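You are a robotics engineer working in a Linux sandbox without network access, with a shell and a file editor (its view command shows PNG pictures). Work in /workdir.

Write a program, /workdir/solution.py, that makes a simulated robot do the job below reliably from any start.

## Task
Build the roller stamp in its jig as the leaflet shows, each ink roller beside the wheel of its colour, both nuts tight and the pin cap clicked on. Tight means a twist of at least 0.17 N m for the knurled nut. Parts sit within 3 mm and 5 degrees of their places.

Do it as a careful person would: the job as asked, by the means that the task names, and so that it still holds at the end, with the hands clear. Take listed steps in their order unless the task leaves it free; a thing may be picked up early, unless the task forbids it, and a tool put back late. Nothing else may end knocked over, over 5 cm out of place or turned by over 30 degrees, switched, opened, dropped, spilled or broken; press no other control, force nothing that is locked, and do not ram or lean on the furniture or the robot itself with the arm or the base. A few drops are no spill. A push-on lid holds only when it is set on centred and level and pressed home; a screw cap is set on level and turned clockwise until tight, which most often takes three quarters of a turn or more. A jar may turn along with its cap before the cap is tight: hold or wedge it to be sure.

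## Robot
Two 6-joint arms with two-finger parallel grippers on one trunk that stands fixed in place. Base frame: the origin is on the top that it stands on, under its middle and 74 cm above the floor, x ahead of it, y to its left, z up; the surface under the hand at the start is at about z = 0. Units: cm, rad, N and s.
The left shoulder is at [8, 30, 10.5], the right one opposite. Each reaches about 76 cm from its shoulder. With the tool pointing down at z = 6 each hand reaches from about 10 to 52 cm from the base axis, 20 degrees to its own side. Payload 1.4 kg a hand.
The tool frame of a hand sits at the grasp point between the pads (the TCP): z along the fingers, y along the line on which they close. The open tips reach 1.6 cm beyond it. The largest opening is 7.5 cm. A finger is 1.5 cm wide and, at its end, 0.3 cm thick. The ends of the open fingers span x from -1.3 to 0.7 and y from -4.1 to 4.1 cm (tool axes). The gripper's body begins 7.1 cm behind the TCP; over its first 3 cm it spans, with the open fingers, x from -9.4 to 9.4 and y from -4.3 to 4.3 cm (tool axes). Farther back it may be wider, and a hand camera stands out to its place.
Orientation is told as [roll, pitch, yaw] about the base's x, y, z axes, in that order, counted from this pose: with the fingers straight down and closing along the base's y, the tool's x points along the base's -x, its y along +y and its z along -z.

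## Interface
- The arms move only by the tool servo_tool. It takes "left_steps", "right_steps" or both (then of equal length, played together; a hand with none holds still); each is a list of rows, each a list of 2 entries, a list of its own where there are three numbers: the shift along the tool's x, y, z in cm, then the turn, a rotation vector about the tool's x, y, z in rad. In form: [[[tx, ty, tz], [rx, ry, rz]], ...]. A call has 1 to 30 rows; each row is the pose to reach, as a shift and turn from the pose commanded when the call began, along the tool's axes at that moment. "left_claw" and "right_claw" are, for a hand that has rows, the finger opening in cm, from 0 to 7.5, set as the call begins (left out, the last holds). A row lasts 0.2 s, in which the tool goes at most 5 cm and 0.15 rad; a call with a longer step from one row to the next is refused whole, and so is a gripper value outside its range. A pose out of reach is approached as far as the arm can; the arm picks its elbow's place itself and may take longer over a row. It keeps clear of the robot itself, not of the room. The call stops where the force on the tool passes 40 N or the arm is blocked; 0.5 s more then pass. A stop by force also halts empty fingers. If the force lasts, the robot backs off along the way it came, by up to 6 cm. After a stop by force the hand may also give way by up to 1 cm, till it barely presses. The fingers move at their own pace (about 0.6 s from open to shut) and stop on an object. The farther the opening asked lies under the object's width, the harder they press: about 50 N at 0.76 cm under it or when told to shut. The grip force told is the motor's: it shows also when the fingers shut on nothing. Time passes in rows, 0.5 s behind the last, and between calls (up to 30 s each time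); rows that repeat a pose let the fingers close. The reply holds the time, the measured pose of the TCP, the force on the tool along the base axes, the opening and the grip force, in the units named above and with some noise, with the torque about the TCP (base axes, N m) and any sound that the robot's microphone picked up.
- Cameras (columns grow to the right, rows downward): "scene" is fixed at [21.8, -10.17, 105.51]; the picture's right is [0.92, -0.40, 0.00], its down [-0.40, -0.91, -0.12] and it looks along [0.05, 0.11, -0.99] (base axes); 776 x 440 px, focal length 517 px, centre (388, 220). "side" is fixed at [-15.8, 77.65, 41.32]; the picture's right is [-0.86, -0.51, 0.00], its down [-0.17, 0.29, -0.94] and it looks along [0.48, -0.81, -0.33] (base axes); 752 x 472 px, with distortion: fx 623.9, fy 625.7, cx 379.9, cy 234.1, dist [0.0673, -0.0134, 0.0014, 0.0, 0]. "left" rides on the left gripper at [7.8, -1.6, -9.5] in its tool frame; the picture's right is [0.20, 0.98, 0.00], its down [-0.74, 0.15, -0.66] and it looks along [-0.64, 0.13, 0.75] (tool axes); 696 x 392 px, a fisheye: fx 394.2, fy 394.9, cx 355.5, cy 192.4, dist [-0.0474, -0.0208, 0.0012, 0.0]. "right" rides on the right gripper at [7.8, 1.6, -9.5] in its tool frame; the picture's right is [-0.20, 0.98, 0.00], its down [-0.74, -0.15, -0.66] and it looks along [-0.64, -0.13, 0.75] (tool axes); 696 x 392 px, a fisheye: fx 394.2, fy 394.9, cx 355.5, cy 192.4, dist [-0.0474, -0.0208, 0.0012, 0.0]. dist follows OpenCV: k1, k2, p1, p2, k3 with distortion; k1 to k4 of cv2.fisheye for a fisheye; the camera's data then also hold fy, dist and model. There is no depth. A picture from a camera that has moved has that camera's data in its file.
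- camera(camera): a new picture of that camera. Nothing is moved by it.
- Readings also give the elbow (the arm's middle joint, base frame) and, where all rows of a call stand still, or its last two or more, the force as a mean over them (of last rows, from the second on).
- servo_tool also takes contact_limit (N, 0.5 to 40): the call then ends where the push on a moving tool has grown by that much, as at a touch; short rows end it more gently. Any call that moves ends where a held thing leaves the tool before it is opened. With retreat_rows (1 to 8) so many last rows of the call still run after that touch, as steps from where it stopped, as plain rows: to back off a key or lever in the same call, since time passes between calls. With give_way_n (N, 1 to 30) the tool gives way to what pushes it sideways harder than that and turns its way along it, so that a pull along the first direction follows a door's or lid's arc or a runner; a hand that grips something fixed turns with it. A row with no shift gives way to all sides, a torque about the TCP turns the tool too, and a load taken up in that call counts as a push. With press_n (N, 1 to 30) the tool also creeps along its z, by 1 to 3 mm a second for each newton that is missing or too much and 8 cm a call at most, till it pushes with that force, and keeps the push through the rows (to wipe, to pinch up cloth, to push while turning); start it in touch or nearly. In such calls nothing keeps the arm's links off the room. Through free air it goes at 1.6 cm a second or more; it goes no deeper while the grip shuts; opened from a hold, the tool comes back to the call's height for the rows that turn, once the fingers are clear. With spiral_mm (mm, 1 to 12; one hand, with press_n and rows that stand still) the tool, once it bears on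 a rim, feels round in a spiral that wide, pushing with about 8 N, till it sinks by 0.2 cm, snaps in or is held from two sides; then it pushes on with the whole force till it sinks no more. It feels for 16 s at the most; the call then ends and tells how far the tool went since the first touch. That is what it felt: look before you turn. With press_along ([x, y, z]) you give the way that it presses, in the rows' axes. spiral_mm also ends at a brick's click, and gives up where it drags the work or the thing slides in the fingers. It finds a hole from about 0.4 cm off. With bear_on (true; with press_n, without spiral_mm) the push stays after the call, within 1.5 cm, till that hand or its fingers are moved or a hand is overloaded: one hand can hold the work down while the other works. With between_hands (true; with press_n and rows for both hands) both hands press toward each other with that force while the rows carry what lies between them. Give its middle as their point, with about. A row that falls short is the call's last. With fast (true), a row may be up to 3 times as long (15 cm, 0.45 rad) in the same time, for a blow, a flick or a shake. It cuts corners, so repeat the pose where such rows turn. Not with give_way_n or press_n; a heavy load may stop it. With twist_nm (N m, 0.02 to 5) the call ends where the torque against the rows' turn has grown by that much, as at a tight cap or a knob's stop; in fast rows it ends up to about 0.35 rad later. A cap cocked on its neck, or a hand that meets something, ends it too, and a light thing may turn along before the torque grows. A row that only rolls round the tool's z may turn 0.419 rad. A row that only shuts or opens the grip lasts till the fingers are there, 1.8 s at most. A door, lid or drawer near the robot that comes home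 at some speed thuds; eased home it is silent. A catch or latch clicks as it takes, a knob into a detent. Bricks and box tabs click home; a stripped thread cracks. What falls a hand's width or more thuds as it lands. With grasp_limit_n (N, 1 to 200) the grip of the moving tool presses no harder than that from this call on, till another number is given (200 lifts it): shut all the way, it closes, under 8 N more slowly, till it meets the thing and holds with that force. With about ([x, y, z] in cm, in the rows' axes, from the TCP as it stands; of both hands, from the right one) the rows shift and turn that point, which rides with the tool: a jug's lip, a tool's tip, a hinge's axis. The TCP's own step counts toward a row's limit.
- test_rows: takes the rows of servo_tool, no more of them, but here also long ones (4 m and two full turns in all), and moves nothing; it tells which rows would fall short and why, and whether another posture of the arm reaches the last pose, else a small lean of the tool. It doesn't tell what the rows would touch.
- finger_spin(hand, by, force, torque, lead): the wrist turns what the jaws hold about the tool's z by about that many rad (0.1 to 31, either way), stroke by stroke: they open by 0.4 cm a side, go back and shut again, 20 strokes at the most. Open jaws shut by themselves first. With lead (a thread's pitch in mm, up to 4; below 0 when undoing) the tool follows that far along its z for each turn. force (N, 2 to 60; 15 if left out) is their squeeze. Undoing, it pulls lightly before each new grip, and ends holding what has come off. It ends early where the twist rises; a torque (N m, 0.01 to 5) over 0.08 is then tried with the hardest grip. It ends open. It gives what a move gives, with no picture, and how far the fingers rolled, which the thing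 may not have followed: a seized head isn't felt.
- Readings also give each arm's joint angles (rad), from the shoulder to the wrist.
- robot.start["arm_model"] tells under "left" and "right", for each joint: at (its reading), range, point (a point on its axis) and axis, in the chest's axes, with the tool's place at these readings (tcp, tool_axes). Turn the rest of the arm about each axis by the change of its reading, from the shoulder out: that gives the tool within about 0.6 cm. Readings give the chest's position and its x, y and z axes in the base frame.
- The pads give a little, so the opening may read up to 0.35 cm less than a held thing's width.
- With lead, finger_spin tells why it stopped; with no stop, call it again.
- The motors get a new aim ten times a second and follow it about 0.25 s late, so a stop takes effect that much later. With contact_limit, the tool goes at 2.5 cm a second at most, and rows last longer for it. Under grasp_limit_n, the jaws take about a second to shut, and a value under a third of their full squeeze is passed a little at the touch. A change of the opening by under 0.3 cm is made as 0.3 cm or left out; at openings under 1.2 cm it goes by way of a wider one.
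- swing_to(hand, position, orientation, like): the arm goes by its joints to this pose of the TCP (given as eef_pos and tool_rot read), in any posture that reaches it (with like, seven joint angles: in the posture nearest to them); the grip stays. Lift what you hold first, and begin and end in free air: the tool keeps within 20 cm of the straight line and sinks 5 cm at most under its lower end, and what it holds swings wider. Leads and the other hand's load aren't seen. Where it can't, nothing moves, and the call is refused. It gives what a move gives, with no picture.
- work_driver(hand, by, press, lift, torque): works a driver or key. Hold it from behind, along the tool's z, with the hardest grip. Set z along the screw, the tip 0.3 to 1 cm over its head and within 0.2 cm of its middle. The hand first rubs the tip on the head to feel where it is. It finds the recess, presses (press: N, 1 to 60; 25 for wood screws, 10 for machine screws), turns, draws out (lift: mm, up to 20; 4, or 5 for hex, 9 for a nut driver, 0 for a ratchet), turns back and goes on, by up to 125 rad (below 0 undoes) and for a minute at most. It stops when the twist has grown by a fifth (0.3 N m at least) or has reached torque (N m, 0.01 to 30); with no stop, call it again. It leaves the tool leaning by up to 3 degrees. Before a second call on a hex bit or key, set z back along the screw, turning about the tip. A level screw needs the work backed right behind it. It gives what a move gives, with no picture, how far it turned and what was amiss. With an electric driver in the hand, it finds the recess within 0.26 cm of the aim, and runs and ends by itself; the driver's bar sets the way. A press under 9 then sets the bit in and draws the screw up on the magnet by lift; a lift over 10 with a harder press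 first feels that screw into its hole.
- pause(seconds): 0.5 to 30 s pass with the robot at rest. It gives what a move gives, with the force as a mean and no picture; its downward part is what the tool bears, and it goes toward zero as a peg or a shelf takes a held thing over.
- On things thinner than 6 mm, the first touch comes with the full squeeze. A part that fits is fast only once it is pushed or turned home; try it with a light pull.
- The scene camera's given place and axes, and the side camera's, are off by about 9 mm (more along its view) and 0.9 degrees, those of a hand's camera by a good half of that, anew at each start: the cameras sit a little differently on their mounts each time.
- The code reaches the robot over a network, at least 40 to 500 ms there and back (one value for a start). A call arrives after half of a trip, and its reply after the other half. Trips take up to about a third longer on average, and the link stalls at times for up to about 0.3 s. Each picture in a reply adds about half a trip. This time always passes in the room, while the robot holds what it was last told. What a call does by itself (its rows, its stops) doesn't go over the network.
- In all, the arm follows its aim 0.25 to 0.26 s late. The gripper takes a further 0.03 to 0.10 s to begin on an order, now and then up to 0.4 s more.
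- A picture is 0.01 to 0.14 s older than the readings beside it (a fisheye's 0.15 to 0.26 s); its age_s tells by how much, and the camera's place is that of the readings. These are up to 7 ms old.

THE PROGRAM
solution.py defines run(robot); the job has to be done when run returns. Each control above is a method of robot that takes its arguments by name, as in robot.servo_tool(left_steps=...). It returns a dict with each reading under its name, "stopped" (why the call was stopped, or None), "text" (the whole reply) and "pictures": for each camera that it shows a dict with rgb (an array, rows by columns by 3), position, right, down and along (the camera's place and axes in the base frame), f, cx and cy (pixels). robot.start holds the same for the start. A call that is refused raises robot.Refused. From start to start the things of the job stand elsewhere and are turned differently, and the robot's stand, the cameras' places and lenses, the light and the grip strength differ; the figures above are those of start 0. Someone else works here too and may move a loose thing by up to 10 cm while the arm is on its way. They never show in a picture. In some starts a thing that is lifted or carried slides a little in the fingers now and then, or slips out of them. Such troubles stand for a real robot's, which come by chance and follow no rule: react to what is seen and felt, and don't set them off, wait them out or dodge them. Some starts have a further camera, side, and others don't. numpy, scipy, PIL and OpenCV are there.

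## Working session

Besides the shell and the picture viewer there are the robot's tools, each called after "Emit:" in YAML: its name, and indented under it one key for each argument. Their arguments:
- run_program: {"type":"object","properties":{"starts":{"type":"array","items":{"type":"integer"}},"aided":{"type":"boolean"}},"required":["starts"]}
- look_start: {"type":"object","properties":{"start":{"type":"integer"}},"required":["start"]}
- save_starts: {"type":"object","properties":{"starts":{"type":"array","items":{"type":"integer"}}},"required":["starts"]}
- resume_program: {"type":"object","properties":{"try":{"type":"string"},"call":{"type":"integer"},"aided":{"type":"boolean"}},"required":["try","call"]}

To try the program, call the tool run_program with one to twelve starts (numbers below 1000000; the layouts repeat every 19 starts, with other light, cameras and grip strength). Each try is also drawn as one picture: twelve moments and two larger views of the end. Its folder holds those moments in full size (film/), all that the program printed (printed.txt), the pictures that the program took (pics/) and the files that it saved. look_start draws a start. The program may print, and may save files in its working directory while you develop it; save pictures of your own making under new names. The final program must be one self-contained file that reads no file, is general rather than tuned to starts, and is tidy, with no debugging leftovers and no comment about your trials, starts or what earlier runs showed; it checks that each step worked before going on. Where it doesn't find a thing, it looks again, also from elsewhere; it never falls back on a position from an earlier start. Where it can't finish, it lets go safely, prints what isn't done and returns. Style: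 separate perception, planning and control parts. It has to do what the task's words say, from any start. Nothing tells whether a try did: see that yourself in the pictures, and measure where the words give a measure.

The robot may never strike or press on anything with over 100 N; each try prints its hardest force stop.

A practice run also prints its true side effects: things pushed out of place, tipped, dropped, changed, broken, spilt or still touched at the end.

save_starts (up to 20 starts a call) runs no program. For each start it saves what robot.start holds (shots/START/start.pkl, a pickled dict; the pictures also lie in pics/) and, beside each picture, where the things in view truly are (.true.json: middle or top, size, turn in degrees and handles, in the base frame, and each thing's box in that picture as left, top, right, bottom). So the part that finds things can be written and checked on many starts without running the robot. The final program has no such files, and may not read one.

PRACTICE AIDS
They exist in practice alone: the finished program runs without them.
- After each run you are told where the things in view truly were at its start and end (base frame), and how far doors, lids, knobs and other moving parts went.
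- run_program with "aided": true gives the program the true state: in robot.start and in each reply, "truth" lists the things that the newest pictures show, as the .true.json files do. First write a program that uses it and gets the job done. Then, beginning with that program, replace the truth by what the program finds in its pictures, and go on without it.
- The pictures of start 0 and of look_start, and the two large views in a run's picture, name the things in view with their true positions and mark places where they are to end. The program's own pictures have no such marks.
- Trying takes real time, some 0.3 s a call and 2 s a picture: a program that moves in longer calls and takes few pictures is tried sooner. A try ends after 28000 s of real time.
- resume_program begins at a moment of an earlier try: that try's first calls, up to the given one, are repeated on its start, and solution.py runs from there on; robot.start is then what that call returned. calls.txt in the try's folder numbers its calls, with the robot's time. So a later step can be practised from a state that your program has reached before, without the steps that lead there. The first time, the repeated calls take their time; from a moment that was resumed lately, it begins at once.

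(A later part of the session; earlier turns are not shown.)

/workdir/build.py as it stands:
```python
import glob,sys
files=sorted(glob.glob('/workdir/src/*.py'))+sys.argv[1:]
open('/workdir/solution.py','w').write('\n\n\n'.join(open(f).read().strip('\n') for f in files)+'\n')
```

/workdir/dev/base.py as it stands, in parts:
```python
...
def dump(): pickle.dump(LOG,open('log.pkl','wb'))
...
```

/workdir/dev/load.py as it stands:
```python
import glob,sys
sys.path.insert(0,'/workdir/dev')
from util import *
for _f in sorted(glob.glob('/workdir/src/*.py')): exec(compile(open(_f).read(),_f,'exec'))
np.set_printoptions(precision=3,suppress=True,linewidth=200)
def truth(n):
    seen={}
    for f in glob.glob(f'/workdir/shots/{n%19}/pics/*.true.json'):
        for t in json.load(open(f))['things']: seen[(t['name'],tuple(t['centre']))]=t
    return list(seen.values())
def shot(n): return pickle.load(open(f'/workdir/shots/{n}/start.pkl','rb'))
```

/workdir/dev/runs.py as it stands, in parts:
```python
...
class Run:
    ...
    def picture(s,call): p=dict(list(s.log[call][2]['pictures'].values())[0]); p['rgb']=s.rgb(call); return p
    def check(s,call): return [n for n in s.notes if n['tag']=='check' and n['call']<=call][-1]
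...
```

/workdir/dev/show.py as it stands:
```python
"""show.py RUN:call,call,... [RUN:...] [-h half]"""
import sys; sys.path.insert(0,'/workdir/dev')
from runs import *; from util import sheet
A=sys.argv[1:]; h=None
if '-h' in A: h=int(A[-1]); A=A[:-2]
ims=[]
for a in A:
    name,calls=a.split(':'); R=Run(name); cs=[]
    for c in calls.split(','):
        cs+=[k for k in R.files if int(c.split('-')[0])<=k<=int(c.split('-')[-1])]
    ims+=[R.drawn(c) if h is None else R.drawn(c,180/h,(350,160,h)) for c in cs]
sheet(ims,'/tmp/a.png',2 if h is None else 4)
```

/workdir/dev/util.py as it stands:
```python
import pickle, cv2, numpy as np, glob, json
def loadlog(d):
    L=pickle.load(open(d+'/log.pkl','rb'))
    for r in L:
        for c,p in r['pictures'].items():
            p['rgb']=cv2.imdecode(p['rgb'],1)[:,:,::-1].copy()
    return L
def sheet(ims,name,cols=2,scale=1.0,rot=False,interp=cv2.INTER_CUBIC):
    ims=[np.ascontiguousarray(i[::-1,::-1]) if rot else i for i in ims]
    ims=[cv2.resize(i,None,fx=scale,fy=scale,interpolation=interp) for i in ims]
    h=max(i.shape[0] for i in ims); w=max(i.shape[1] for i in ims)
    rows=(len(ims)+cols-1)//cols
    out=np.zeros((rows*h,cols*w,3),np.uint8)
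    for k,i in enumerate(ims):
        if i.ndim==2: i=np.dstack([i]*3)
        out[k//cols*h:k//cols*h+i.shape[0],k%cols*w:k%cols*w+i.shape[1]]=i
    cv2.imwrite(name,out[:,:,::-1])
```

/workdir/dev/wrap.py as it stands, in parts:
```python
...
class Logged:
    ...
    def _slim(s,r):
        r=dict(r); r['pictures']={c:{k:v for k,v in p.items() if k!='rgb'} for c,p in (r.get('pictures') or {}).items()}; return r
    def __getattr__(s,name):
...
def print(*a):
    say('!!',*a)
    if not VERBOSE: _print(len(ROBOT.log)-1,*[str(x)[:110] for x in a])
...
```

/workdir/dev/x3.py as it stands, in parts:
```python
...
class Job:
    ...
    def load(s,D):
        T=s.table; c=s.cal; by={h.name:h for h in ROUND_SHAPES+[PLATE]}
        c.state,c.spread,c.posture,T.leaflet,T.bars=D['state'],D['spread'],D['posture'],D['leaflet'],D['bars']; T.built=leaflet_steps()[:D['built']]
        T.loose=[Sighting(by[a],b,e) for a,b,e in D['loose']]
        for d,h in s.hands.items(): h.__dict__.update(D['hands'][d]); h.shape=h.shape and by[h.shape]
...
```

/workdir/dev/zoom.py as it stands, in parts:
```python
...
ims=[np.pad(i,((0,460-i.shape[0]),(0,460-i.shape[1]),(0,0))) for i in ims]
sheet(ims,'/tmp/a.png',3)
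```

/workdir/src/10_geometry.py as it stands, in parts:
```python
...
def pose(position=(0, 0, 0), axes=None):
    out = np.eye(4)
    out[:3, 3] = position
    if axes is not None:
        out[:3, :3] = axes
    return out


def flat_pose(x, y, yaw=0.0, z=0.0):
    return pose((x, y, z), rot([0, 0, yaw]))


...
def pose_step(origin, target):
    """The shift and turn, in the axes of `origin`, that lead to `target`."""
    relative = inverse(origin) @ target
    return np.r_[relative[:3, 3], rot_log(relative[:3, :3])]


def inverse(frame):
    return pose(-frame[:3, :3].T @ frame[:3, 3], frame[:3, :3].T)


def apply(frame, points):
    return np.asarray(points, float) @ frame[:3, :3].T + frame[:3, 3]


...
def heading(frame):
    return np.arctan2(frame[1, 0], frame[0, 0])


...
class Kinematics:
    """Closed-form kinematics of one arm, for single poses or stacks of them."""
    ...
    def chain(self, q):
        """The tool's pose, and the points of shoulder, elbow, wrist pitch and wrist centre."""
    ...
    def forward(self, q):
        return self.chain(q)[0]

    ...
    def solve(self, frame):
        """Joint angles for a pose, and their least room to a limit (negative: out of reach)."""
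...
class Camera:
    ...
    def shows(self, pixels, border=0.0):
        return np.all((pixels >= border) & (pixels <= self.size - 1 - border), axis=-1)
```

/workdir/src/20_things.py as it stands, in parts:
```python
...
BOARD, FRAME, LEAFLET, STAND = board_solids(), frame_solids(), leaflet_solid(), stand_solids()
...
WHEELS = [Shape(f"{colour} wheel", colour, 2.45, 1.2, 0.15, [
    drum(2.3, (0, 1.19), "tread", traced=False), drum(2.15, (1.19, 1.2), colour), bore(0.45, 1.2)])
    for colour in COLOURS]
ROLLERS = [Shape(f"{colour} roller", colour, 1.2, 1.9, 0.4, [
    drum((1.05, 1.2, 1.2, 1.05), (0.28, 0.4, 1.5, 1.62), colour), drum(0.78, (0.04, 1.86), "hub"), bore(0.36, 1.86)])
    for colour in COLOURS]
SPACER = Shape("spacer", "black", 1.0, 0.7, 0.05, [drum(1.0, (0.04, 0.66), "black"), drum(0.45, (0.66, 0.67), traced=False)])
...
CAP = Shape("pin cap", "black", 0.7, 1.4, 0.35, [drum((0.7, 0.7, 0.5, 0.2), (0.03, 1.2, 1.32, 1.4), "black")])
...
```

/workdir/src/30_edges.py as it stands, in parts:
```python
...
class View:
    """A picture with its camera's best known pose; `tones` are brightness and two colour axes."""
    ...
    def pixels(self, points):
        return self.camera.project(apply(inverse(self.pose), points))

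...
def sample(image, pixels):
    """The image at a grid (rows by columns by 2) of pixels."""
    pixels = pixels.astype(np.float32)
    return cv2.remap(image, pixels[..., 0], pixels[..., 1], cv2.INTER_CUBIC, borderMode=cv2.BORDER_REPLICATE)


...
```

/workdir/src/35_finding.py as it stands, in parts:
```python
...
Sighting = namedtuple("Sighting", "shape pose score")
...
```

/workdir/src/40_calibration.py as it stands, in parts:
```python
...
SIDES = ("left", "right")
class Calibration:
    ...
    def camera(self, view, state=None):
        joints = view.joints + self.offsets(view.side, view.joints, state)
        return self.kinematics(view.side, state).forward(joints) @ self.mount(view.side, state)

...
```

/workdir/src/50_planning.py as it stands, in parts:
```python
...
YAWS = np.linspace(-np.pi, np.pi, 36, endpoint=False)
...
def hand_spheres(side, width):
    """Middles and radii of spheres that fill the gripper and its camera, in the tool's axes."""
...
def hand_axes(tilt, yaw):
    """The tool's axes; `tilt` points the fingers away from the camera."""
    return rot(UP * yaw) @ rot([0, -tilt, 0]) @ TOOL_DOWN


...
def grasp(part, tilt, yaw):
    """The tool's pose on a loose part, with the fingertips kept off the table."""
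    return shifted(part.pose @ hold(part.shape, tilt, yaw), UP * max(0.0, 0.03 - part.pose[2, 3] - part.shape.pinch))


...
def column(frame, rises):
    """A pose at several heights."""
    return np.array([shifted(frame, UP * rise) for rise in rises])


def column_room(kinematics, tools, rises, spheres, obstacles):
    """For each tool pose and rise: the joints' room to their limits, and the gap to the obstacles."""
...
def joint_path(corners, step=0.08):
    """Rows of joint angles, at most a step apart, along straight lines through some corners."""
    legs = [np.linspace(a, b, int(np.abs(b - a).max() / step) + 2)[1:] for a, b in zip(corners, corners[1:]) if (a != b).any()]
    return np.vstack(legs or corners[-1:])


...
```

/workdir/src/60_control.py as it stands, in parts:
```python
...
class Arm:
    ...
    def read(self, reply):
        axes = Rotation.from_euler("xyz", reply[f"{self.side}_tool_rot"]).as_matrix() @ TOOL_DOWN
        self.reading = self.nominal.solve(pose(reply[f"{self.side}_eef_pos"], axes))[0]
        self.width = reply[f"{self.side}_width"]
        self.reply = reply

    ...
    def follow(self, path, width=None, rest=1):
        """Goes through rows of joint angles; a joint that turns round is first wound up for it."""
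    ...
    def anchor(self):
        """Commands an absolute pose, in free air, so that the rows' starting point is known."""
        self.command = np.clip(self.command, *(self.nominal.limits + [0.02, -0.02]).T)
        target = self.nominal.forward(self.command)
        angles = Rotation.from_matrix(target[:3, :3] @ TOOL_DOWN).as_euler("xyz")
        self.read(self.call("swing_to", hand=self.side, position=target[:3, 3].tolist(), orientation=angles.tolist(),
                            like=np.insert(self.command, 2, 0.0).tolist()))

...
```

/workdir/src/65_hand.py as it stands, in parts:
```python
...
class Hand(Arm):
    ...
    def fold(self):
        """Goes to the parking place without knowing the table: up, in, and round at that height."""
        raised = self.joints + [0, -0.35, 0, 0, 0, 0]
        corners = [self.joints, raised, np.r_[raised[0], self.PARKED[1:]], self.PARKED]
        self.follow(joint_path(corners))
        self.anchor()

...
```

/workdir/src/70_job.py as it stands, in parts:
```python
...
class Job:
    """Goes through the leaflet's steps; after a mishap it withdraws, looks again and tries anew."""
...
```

```bash
cd /workdir && python - <<'E'
import pickle,numpy as np
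B,F=pickle.load(open('/tmp/bf.pkl','rb'))
sel=[(b[0],b[2],b[3],float(b[4]),b[5]) for b in B if b[0]=='left' and 13<abs(b[3])<20 and b[2]<16][:12]
open('/tmp/sel.py','w').write('SEL=%r\n'%[(a,float(b),float(c),d,float(e)) for a,b,c,d,e in sel])
E
cat > dev/probe.py <<'E'
import pickle
def run(robot):
    job=Job(robot); out=[]
    for h in job.hands.values(): h.fold()
    for side,h in job.hands.items():
        K=h.nominal
        h.follow(joint_path([h.joints,np.r_[0.5,-0.3,1.5,1.0,np.pi/2,0]]),3.0); h.anchor()
        def test(tools,key):
            q,room=K.solve(tools); 
            mid=np.r_[q[0][0],-0.3,1.5,1.0,np.pi/2,q[0][5]]
            qs=np.vstack([np.linspace(h.command,mid,8)[1:],np.linspace(mid,q[0],6)[1:-1],q])
            o=K.forward(h.command)
            steps=[pose_step(o,K.forward(r)).reshape(2,3).tolist() for r in qs]
            try: r=robot.test_rows(**{side+'_steps':steps}); t=r['text']
            except robot.Refused as e: t='REF '+str(e)
            out.append((side,*key,qs,t))
        for s,x,y,tilt,yaw in SEL:
            if s==side: test(np.array([pose((x,y,z),hand_axes(tilt,yaw)) for z in np.linspace(13,-1,15)]),('old',x,y,tilt,yaw))
        for shape,x,y in ((SPACER,5.7,-18.1),(ROLLERS[0],9.9,-18.4),(CAP,12.8,-24.4),(CAP,11.4,-15.8),(WHEELS[0],12.3,15.4),(WHEELS[0],13.2,44.3),(CAP,14.7,-24.4)):
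            for tilt in (-0.6,-0.3,0,0.3,0.6):
                for yaw in YAWS[::2]:
                    tools=column(grasp(Sighting(shape,flat_pose(x,y),1),tilt,yaw),np.linspace(6,-2,9))
                    room,gap=column_room(K,tools,[0.0],hand_spheres(side,2*shape.radius+0.7),STAND)
                    if room.min()>0.02 and gap[:7].min()>0: test(tools,('new',x,y,tilt,yaw))
        h.follow(joint_path([h.joints,h.PARKED])); h.anchor()
    pickle.dump(out,open('probe.pkl','wb'))
E
python build.py /tmp/sel.py dev/probe.py
```

```text
(no output)
```

Emit:
run_program:
  starts: [8]

```text
start 8: the program ran to its end; ended at 140 s after 336 calls; force stops 0; side effects: none; picture: runs/019_start8/film.png
truly, at the start (base frame, cm): red picture wheel middle [18.7, -0.4, 0.6], turned -58.0 degrees; red ink roller middle [26.9, -25.8, 1.0], turned -138.0 degrees; yellow picture wheel middle [37.9, 14.8, 0.6], turned -86.0 degrees; spacer ring middle [10.8, -10.3, 0.4], turned -65.0 degrees; yellow ink roller middle [38.3, -23.6, 1.0], turned 83.0 degrees; green picture wheel middle [20.2, 13.5, 0.6], turned 71.0 degrees; spacer ring middle [10.7, -0.5, 0.4], turned -67.0 degrees; green ink roller middle [35.5, -16.7, 1.0], turned -83.0 degrees; blue picture wheel middle [35.1, 26.2, 0.6], turned -88.0 degrees; spacer ring middle [5.7, -18.1, 0.4], turned 26.0 degrees; blue ink roller middle [17.0, -14.3, 1.0], turned 122.0 degrees; purple picture wheel middle [15.5, 23.7, 0.6], turned 22.0 degrees; spacer ring middle [12.0, -5.1, 0.4], turned -18.0 degrees; purple ink roller middle [24.9, -17.2, 1.0], turned 75.0 degrees; wooden grip middle [41.6, -33.2, 4.8], turned 25.0 degrees; side plate middle [39.0, 2.0, 1.3], turned -90.0 degrees
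truly, at the end (base frame, cm): red picture wheel middle [18.7, -0.4, 0.6], turned -58.0 degrees; red ink roller middle [26.9, -25.8, 1.0], turned -138.0 degrees; yellow picture wheel middle [37.9, 14.8, 0.6], turned -86.0 degrees; spacer ring middle [10.8, -10.3, 0.4], turned -65.0 degrees; yellow ink roller middle [38.3, -23.6, 1.0], turned 83.0 degrees; green picture wheel middle [20.2, 13.5, 0.6], turned 71.0 degrees; spacer ring middle [10.7, -0.5, 0.4], turned -67.0 degrees; green ink roller middle [35.5, -16.7, 1.0], turned -83.0 degrees; blue picture wheel middle [35.1, 26.2, 0.6], turned -88.0 degrees; spacer ring middle [5.7, -18.1, 0.4], turned 26.0 degrees; blue ink roller middle [17.0, -14.3, 1.0], turned 122.0 degrees; purple picture wheel middle [15.5, 23.7, 0.6], turned 22.0 degrees; spacer ring middle [12.0, -5.1, 0.4], turned -18.0 degrees; purple ink roller middle [24.9, -17.2, 1.0], turned 75.0 degrees; wooden grip middle [41.6, -33.2, 4.8], turned 25.0 degrees; side plate middle [39.0, 2.0, 1.3], turned -90.0 degrees
```

```bash
cd /workdir && cat > /tmp/pb.py <<'E'
import pickle,re,collections,numpy as np
out=pickle.load(open('/workdir/runs/019_start8/probe.pkl','rb')); B,F=pickle.load(open('/tmp/bf.pkl','rb'))
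exec(open('/workdir/dev/load.py').read()); s=shot(8); K={d:Kinematics(s,d) for d in SIDES}
G=collections.defaultdict(list)
for side,kind,x,y,tilt,yaw,qs,t in out:
    m=re.search(r'fall short: row ([\d, ]+) \(row (\d+): (.*?);',t)
    rows=[int(a) for a in m[1].split(',')] if m else []; rows=[r for r in rows if r>11]
    if kind=='old':
        b=[b for b in B if abs(b[2]-x)<1e-6][0]; print('old z %.1f new z %s'%(K[side].forward(b[1])[2,3],13-(rows[0]-12) if rows else None),end='; ')
    else: G[x,y,side,tilt].append('%.1f:%s'%(yaw,'ok' if not rows else 6-(rows[0]-12)))
print()
for k,v in sorted(G.items()): print(k,' '.join(v))
E
python /tmp/pb.py
```

```text
old z 7.6 new z 6; old z 2.8 new z None; old z 7.5 new z 0; old z 6.8 new z 1; old z 4.0 new z None; old z 1.4 new z 0; old z 10.9 new z 10; old z 1.5 new z -1; old z 0.0 new z None; old z 2.5 new z 0; old z 7.5 new z 0; old z 6.4 new z 13; 
(5.7, -18.1, 'left', -0.6) 0.3:6
(5.7, -18.1, 'left', 0.6) -2.8:6 -2.4:6 -2.1:6
(5.7, -18.1, 'right', -0.6) 0.3:6 0.7:6 1.0:5 1.4:5 2.8:6
(5.7, -18.1, 'right', -0.3) 0.7:5 1.0:5 1.4:5 2.4:6
(5.7, -18.1, 'right', 0) 0.7:5 1.0:5 2.4:5
(5.7, -18.1, 'right', 0.3) 1.0:5
(9.9, -18.4, 'left', -0.6) 0.3:ok 0.7:ok
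(9.9, -18.4, 'left', -0.3) 0.3:6 0.7:6
(9.9, -18.4, 'left', 0.3) -2.4:6 -2.1:6 -1.7:6 -1.4:6 -1.0:6 -0.7:6
(9.9, -18.4, 'left', 0.6) -2.8:2 -2.4:ok -2.1:ok -1.7:2 -1.4:6
(9.9, -18.4, 'right', -0.6) 0.3:ok 0.7:ok 1.0:ok 1.4:ok
(9.9, -18.4, 'right', -0.3) 0.3:ok 0.7:ok 1.0:ok 1.4:1 1.7:5 2.1:5
(9.9, -18.4, 'right', 0) -2.8:6 0.3:ok 0.7:ok 2.1:5
(9.9, -18.4, 'right', 0.3) -3.1:4 0.3:3 0.7:1
(9.9, -18.4, 'right', 0.6) 0.3:4
(11.4, -15.8, 'left', -0.6) 0.3:ok 0.7:ok
(11.4, -15.8, 'left', -0.3) 0.3:ok 0.7:ok
(11.4, -15.8, 'left', 0) 0.0:6 0.3:6
(11.4, -15.8, 'left', 0.3) -2.8:-2 -2.4:ok -2.1:ok -1.7:-2 -1.4:-2 -1.0:ok -0.7:ok -0.3:6 0.0:6
(11.4, -15.8, 'left', 0.6) -2.8:ok -2.4:ok -2.1:ok -1.7:ok -1.4:ok
(11.4, -15.8, 'right', -0.6) -3.1:6 -2.8:5 -1.0:0 -0.7:ok -0.3:ok 0.0:ok 0.3:ok 0.7:ok 1.0:ok 1.4:ok 1.7:ok
(11.4, -15.8, 'right', -0.3) -3.1:2 -2.8:3 -1.0:-1 -0.7:ok -0.3:ok 0.0:ok 0.3:ok 0.7:ok 1.0:ok 1.4:ok 1.7:ok 2.1:ok 2.4:-1 2.8:-2
(11.4, -15.8, 'right', 0) -3.1:1 -2.8:1 -1.0:-2 -0.7:ok -0.3:ok 0.0:ok 0.3:ok 0.7:ok 1.0:-2 1.7:1 2.1:ok 2.4:ok 2.8:ok
(11.4, -15.8, 'right', 0.3) -3.1:-2 -0.7:ok -0.3:ok 0.0:-2 0.3:ok 0.7:ok 2.1:-2 2.4:ok 2.8:ok
(11.4, -15.8, 'right', 0.6) -0.3:6 0.0:0 0.3:0 0.7:-1 2.1:-1 2.4:ok
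(12.3, 15.4, 'left', -0.6) -3.1:6 -1.7:ok -1.4:ok -1.0:ok -0.7:ok -0.3:ok 0.0:ok 0.3:ok 0.7:ok 1.0:ok
(12.3, 15.4, 'left', -0.3) -3.1:2 -2.8:ok -2.4:ok -2.1:ok -1.7:ok -1.4:ok -1.0:ok -0.7:ok -0.3:ok 0.0:ok 0.3:ok 0.7:ok 1.0:ok 2.8:3
(12.3, 15.4, 'left', 0) -3.1:0 -2.8:ok -2.4:ok -2.1:ok -1.7:ok -1.4:1 -1.0:ok -0.7:ok -0.3:ok 0.0:ok 0.3:ok 0.7:ok 1.0:ok
(12.3, 15.4, 'left', 0.3) -2.8:ok -2.4:ok -2.1:ok -1.7:2 -0.7:ok -0.3:ok 0.0:ok 0.3:ok 0.7:ok
(12.3, 15.4, 'left', 0.6) -2.4:ok -2.1:ok -1.7:6 -0.7:0 -0.3:-1 0.0:-1 0.3:6
(12.3, 15.4, 'right', -0.6) -0.7:ok -0.3:ok
(12.3, 15.4, 'right', -0.3) -0.7:ok -0.3:ok
(12.3, 15.4, 'right', 0) -0.3:6 0.0:ok
(12.3, 15.4, 'right', 0.3) 0.0:6 0.3:ok 0.7:ok 1.0:ok 1.4:ok 1.7:ok 2.1:ok 2.4:ok 2.8:ok
(12.3, 15.4, 'right', 0.6) 1.4:ok 1.7:ok 2.1:ok 2.4:ok 2.8:ok
(12.8, -24.4, 'left', -0.6) 0.7:ok
(12.8, -24.4, 'left', 0.6) -2.1:6
(12.8, -24.4, 'right', -0.6) -1.0:6 -0.7:ok -0.3:ok 0.0:ok 0.3:ok 0.7:-1 1.0:1 1.4:2 1.7:5
(12.8, -24.4, 'right', -0.3) -0.7:6 -0.3:ok 0.0:ok 2.1:6
(12.8, -24.4, 'right', 0) -0.3:6 0.0:5 1.7:6
(13.2, 44.3, 'left', -0.6) -3.1:4 -1.0:ok -0.7:ok -0.3:ok 0.0:ok 0.3:ok 0.7:ok 1.0:ok 1.4:ok 1.7:ok 2.1:ok 2.4:ok 2.8:6
(13.2, 44.3, 'left', -0.3) -3.1:2 -2.8:2 -1.4:6 -1.0:ok -0.7:ok -0.3:ok 0.0:ok 0.3:ok 0.7:ok 1.0:ok 1.4:ok 1.7:ok 2.1:ok 2.4:ok 2.8:ok
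(13.2, 44.3, 'left', 0) -3.1:-1 -1.0:ok -0.7:ok -0.3:ok 0.0:ok 0.3:ok 0.7:0 1.0:1 1.4:ok 1.7:ok 2.1:ok 2.4:ok 2.8:ok
(13.2, 44.3, 'left', 0.3) -0.7:ok -0.3:ok 0.0:ok 0.3:ok 1.4:1 1.7:ok 2.1:ok 2.4:ok 2.8:ok
(13.2, 44.3, 'left', 0.6) -0.3:ok 0.0:-1 0.3:0 1.7:ok 2.1:ok 2.4:ok
(14.7, -24.4, 'left', -0.6) 0.7:ok
(14.7, -24.4, 'left', 0.6) -2.1:ok -1.7:-1 -1.4:0 -1.0:1 -0.7:6
(14.7, -24.4, 'right', -0.6) -1.4:6 -1.0:ok -0.7:ok -0.3:ok 0.0:ok 0.3:ok 0.7:ok 1.0:ok 1.4:-1 1.7:-1 2.1:4 2.4:6
(14.7, -24.4, 'right', -0.3) -1.4:6 -1.0:4 -0.7:ok -0.3:ok 0.0:ok 1.7:-1 2.1:3 2.4:5
(14.7, -24.4, 'right', 0) -1.0:4 -0.7:4 -0.3:ok 0.0:-1 1.7:4 2.1:4 2.4:6
(14.7, -24.4, 'right', 0.3) -1.0:4 -0.7:6 -0.3:6 0.0:4 1.4:6 1.7:6 2.1:4 2.4:4
(14.7, -24.4, 'right', 0.6) 1.7:6
```

```bash
cd /workdir && cat > /tmp/pc.py <<'E'
exec(open('/workdir/dev/load.py').read()); import re
from scipy.optimize import differential_evolution
np.set_printoptions(precision=2,suppress=True,linewidth=200)
s=shot(8); K={d:Kinematics(s,d) for d in SIDES}
B,F=pickle.load(open('/tmp/bf.pkl','rb'))
B=[(b[0],b[1],7.5) for b in B if 'body' in b[-1]]; F=[(a,q,7.5) for a,q in F]
for side,kind,x,y,tilt,yaw,qs,t in pickle.load(open('/workdir/runs/019_start8/probe.pkl','rb')):
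    m=re.search(r'fall short: row ([\d, ]+) \(row (\d+): (.*?);',t)
    rows=[int(a) for a in m[1].split(',')] if m else []; r2=[r for r in rows if r>11]
    if r2 and 'body' in m[3]: B.append((side,qs[r2[0]-1],3.0))
    F+=[(side,q,3.0) for q in qs[11:(r2[0]-1 if r2 else None)]]
def pts(L):
    P=[];R=[];U=[]
    for side,q,w in L:
        tool,h=K[side].chain(q); sp=hand_spheres(side,w); p=apply(tool,sp[:,:3]); P.append(p); R.append(sp[:,3])
        a,b=h[0],h[1]; t=np.clip((p-a)@(b-a)/((b-a)@(b-a)),0,1); U.append((np.linalg.norm(p-a-t[:,None]*(b-a),axis=1)-sp[:,3]).min())
    P=np.array(P); P[...,1]=np.abs(P[...,1]); return P,np.array(R),np.array(U)
F=F[::2]; PB,PF=pts(B),pts(F); print(len(B),len(F))
def gap(D,x):
    P,R,U=D
    foot=np.sqrt((P[...,0]-6)**2+np.maximum(np.abs(P[...,1]-30)-x[0],0)**2+(P[...,2]-x[1])**2)-x[2]
    col=np.sqrt((P[...,0]-6)**2+(P[...,1]-30)**2+np.maximum(P[...,2]-x[3],0)**2)-x[4]
    m=np.maximum(np.hypot(P[...,0],P[...,1])-5.6,P[...,2]-5); m2=np.hypot(P[...,0]+1,P[...,1])-4.2
    return np.stack([(foot-R).min(1),(col-R).min(1),(np.minimum(m,m2)-R).min(1)-1.0,U-x[5]],1)
def cost(x): return np.maximum(gap(PB,x).min(1),0).mean()*3+np.maximum(-gap(PF,x)[:,[0,1,3]].min(1),0).mean()
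r=differential_evolution(cost,[(6,12),(-2,3),(2,7),(6,16),(4,9),(2,8)],maxiter=25,popsize=6,seed=1); x=r.x; print(x)
for x in (x,np.r_[x[:5],0]):
    g=gap(PB,x); print('blocked gaps',np.percentile(g.min(1),[50,75,90,95,99,100]),np.bincount(g.argmin(1))); g=gap(PF,x)[:,[0,1,3]].min(1); print('free',np.percentile(g,[0,1,5,10,25]))
E
python /tmp/pc.py
```

```text
287 3685
[7.91 3.   5.28 9.33 7.28 2.67]
blocked gaps [-1.01 -0.51 -0.19 -0.04  0.18  2.05] [101 111  67   8]
free [-3.43 -1.35 -0.44  0.05  1.4 ]
blocked gaps [-1.01 -0.5  -0.17  0.03  1.78  2.05] [102 118  67]
free [-3.43 -1.35 -0.44  0.06  1.45]
```

```bash
cd /workdir && cat > /tmp/tv.py <<'E'
exec(open('/workdir/dev/load.py').read())
W=pickle.load(open('/workdir/dev/worlds.pkl','rb')); ims=[]
for n in range(19):
    v=View(shot(n)['pictures']['scene']); v.pose=W[n][4]; j=W[n][1][:2]
    y,x=np.meshgrid(np.arange(45,-85,-0.33),np.arange(45,-25,-0.33))
    px=v.pixels(np.stack([x+j[0],y+j[1],0*x],-1)); im=np.clip(sample(v.rgb,px),0,255).astype(np.uint8)*v.camera.shows(px)[...,None]
    im=np.ascontiguousarray(im.astype(np.uint8))
    for g in range(-80,41,20): cv2.line(im,(int((45-g)/.33),0),(int((45-g)/.33),6),(255,0,0))
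    cv2.line(im,(0,int((45-16.5)/.33)),(400,int((45-16.5)/.33)),(0,255,0))
    cv2.putText(im,str(n),(5,18),0,0.6,(255,0,255),2); ims.append(im)
    print(n,(W[n][2][:2,3]-j).round(1),round(heading(W[n][2]),2),end='; ')
sheet(ims,'/tmp/a.png',4)
E
python /tmp/tv.py
```

```text
0 [16.2 -0. ] 0.0; 1 [17.4 -2.8] 0.02; 2 [16.2 -0. ] 0.0; 3 [15.3 -0. ] 0.06; 4 [16.2 -0. ] 0.02; 5 [15.9  0.8] 0.0; 6 [16.8  0.8] -0.02; 7 [17.1 -2. ] 0.02; 8 [16.2 -0.4] -0.06; 9 [16.2 -0. ] 0.0; 10 [16.2 -0. ] 0.0; 11 [16.8 -1.6] -0.02; 12 [17.1 -0. ] -0.02; 13 [16.8 -2. ] -0.02; 14 [17.1 -1.2] -0.02; 15 [16.5 -2. ] 0.0; 16 [16.2 -0. ] 0.0; 17 [16.2 -4.8] 0.06; 18 [17.1  0.4] 0.0; 
```

View /tmp/a.png

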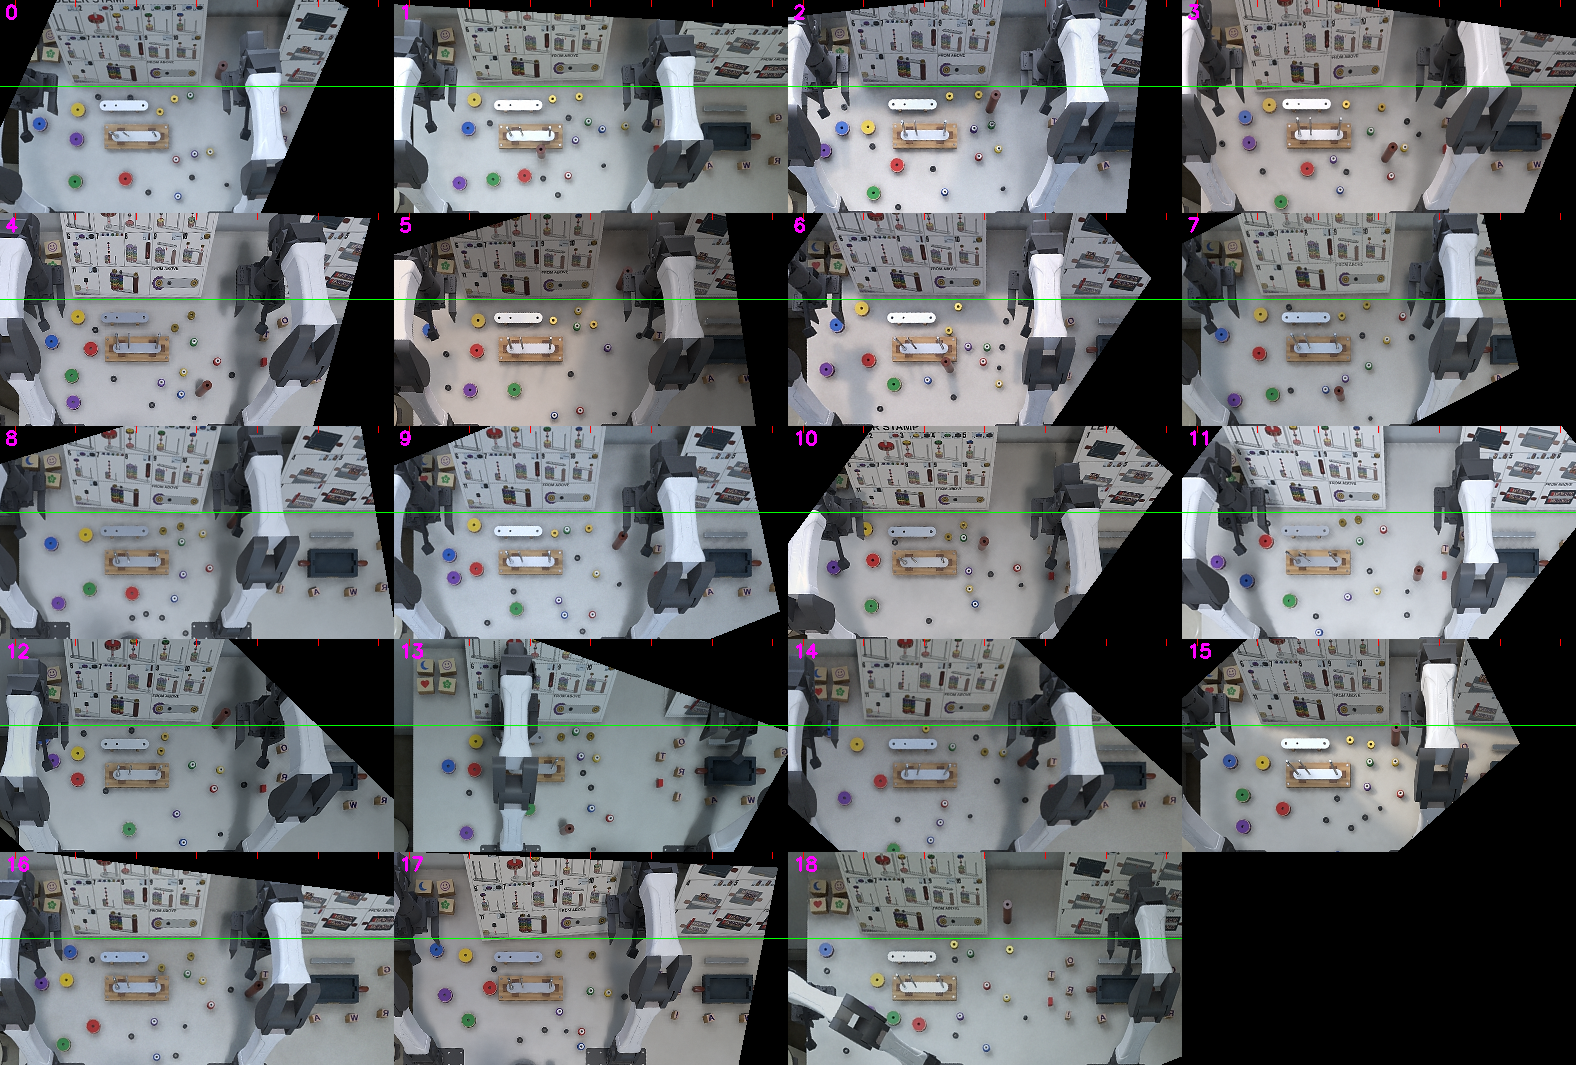

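```bash
cd /workdir && python - <<'E'
exec(open('/workdir/dev/load.py').read()); from runs import *
for d in sorted(glob.glob('runs/016_*')):
    R=Run(d[5:]); st=R.check(60)['data']['state']; T=st[1]; c=st[2]['state']; J=flat_pose(*c[:3])
    L=inverse(J)@T['leaflet']; Bz=inverse(J)@T['bars'] if T['bars'] is not None else np.eye(4)
    print(d[9:],c[:3].round(2),'leaflet',L[:2,3].round(1),round(heading(L),2),'bars',Bz[:2,3].round(1),round(heading(Bz),2))
E
grep -n "plate" runs/016_start18/lines.txt | awk '$2>=536 && $2<=640' | cut -c1-150 | head -12;  python dev/show.py 016_start3:484,494 016_start6:483-484,510-513 | head
```

```text
start0 [33.58  2.66 -0.01] leaflet [16.2  0.2] -0.01 bars [10.  4.] 0.0
start1 [33.71  3.39  0.01] leaflet [17.3 -3. ] 0.01 bars [9.9 4. ] 0.01
start10 [34.32  7.72  0.01] leaflet [16.2 -0.1] -0.01 bars [10.  4.] -0.0
start11 [34.04 12.97  0.01] leaflet [16.9 -1.3] -0.03 bars [10.1  4. ] -0.0
start13 [33.54 23.52  0.02] leaflet [14.7 -1.9] -0.02 bars [10.3  3.8] -0.01
start14 [34.24 -1.82  0.01] leaflet [17.1 -1.3] -0.01 bars [10.  4.] -0.0
start18 [33.9  32.81  0.01] leaflet [16.8  0.6] -0.01 bars [10.1  3.9] -0.01
start2 [33.17  2.75 -0.01] leaflet [16.3  0.2] 0.01 bars [10.1  4. ] -0.0
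start3 [33.81  2.36 -0.02] leaflet [15.3 -0.1] 0.08 bars [10.  4.] 0.0
start5 [33.49  2.84 -0.  ] leaflet [15.9  0.4] 0.02 bars [10.  4.] 0.0
start6 [32.72  2.98  0.01] leaflet [16.9  0.9] -0.01 bars [10.1  3.9] -0.0
start8 [29.21 -2.11 -0.  ] leaflet [16.2  0. ] -0.06 bars [10.  4.] 0.0
331: 542  1028 !! mounting the side plate: no side plate can be taken to its rod
332: 544  1036 == 16 mounting the side plate
345: 583  1103 !! mounting the side plate: no side plate can be taken to its rod
346: 585  1111 == 16 mounting the side plate
359: 624  1178 !! mounting the side plate: no side plate can be taken to its rod
360: 626  1186 == 16 mounting the side plate
361: 627  1186 NEW side plate [43.94 36.78] 1.00
362: 627  1186 take side plate left tilt 0.00 yaw -1.57 [43.94 36.78] score 1.00 cost 1.63
```

View /tmp/a.png

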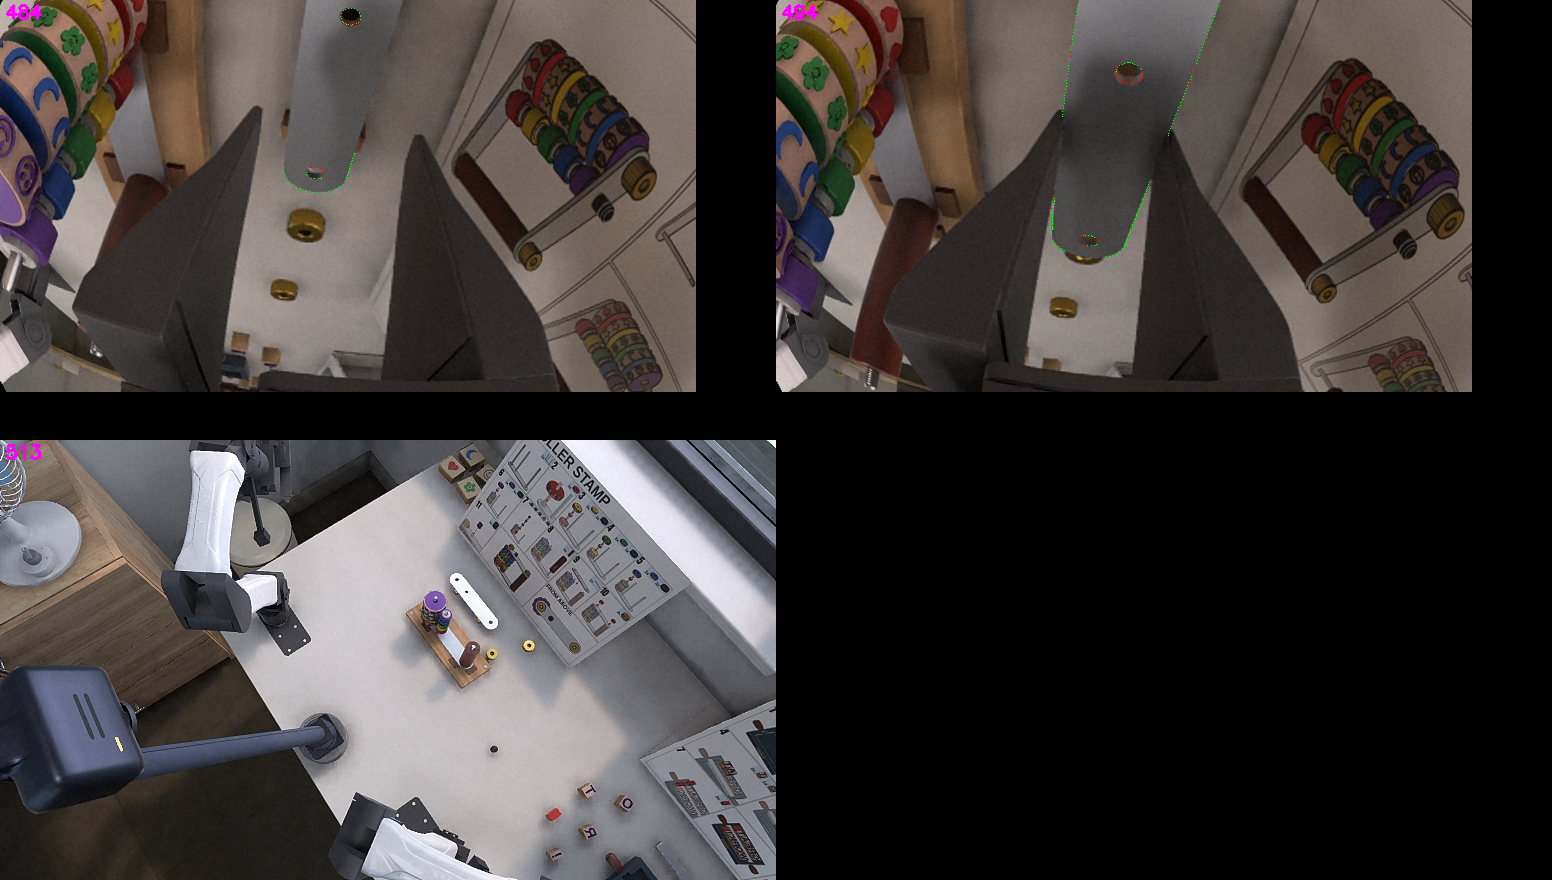

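```bash
cd /workdir && python - <<'E'
exec(open('/workdir/dev/load.py').read()); from runs import *
ims=[]
for name in ('016_start3','016_start1','016_start6','016_start14'):
    R=Run(name); n=[n for n in R.notes if n['tag']=='check' and n['index']==17][0]; st=n['data']['state']
    k=[k for k in R.files if k>n['call'] and R.log[k][1]['camera']=='scene'][0]
    v=View(R.picture(k)); v.pose=st[0]['scene_pose']; Bz=st[1]['bars']
    y,x=np.meshgrid(np.arange(8,-8,-0.025),np.arange(3.5,-3.5,-0.025))
    im=np.ascontiguousarray(np.clip(sample(v.rgb,v.pixels(apply(Bz,np.stack([x,y,0*x+1.2],-1).reshape(-1,3)).reshape(*x.shape,3))),0,255).astype(np.uint8))
    for g in range(-7,8): cv2.line(im,(int((8-g)/.025),0),(int((8-g)/.025),280),(0,255,0) if g%5==0 else (90,90,255),1)
    for g in (-2,-1,1,2): cv2.line(im,(0,int((3.5-g)/.025)),(640,int((3.5-g)/.025)),(90,90,255),1)
    ims.append(im)
sheet(ims,'/tmp/a.png',2)
for name,c in (('016_start6',514),('016_start18',545)):
    R=Run(name); st=R.check(c+2)['data']['state']; print([(p[2][0][1],p[2][1][:2,3].round(1).tolist(),round(p[2][2],2)) for p in st[1]['loose']])
E
```

```text
[('side plate', [42.8, 7.0], 1.0), ('pin cap', [26.9, -21.6], 0.94), ('nut', [38.9, -5.0], 0.84), ('nut', [46.7, -8.1], 0.84), ('pin cap', [26.1, -20.5], 0.56), ('pin cap', [40.2, 5.4], 0.42), ('nut', [57.4, 39.4], 0.4), ('pin cap', [24.4, 2.7], 0.4), ('pin cap', [40.2, 7.2], 0.39), ('pin cap', [40.4, 2.6], 0.37)]
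[('nut', [45.7, 4.5], 0.9), ('nut', [48.2, 23.4], 0.9), ('pin cap', [24.1, -0.4], 0.86), ('nut', [37.0, -8.8], 0.7), ('nut', [41.8, -15.1], 0.66), ('nut', [32.2, -14.8], 0.63), ('nut', [24.3, -14.5], 0.61), ('pin cap', [41.3, 39.9], 0.56), ('nut', [44.3, 4.5], 0.49), ('pin cap', [41.3, 42.2], 0.42), ('pin cap', [29.1, -23.9], 0.37), ('pin cap', [34.8, -24.3], 0.37), ('pin cap', [41.4, 39.1], 0.36)]
```

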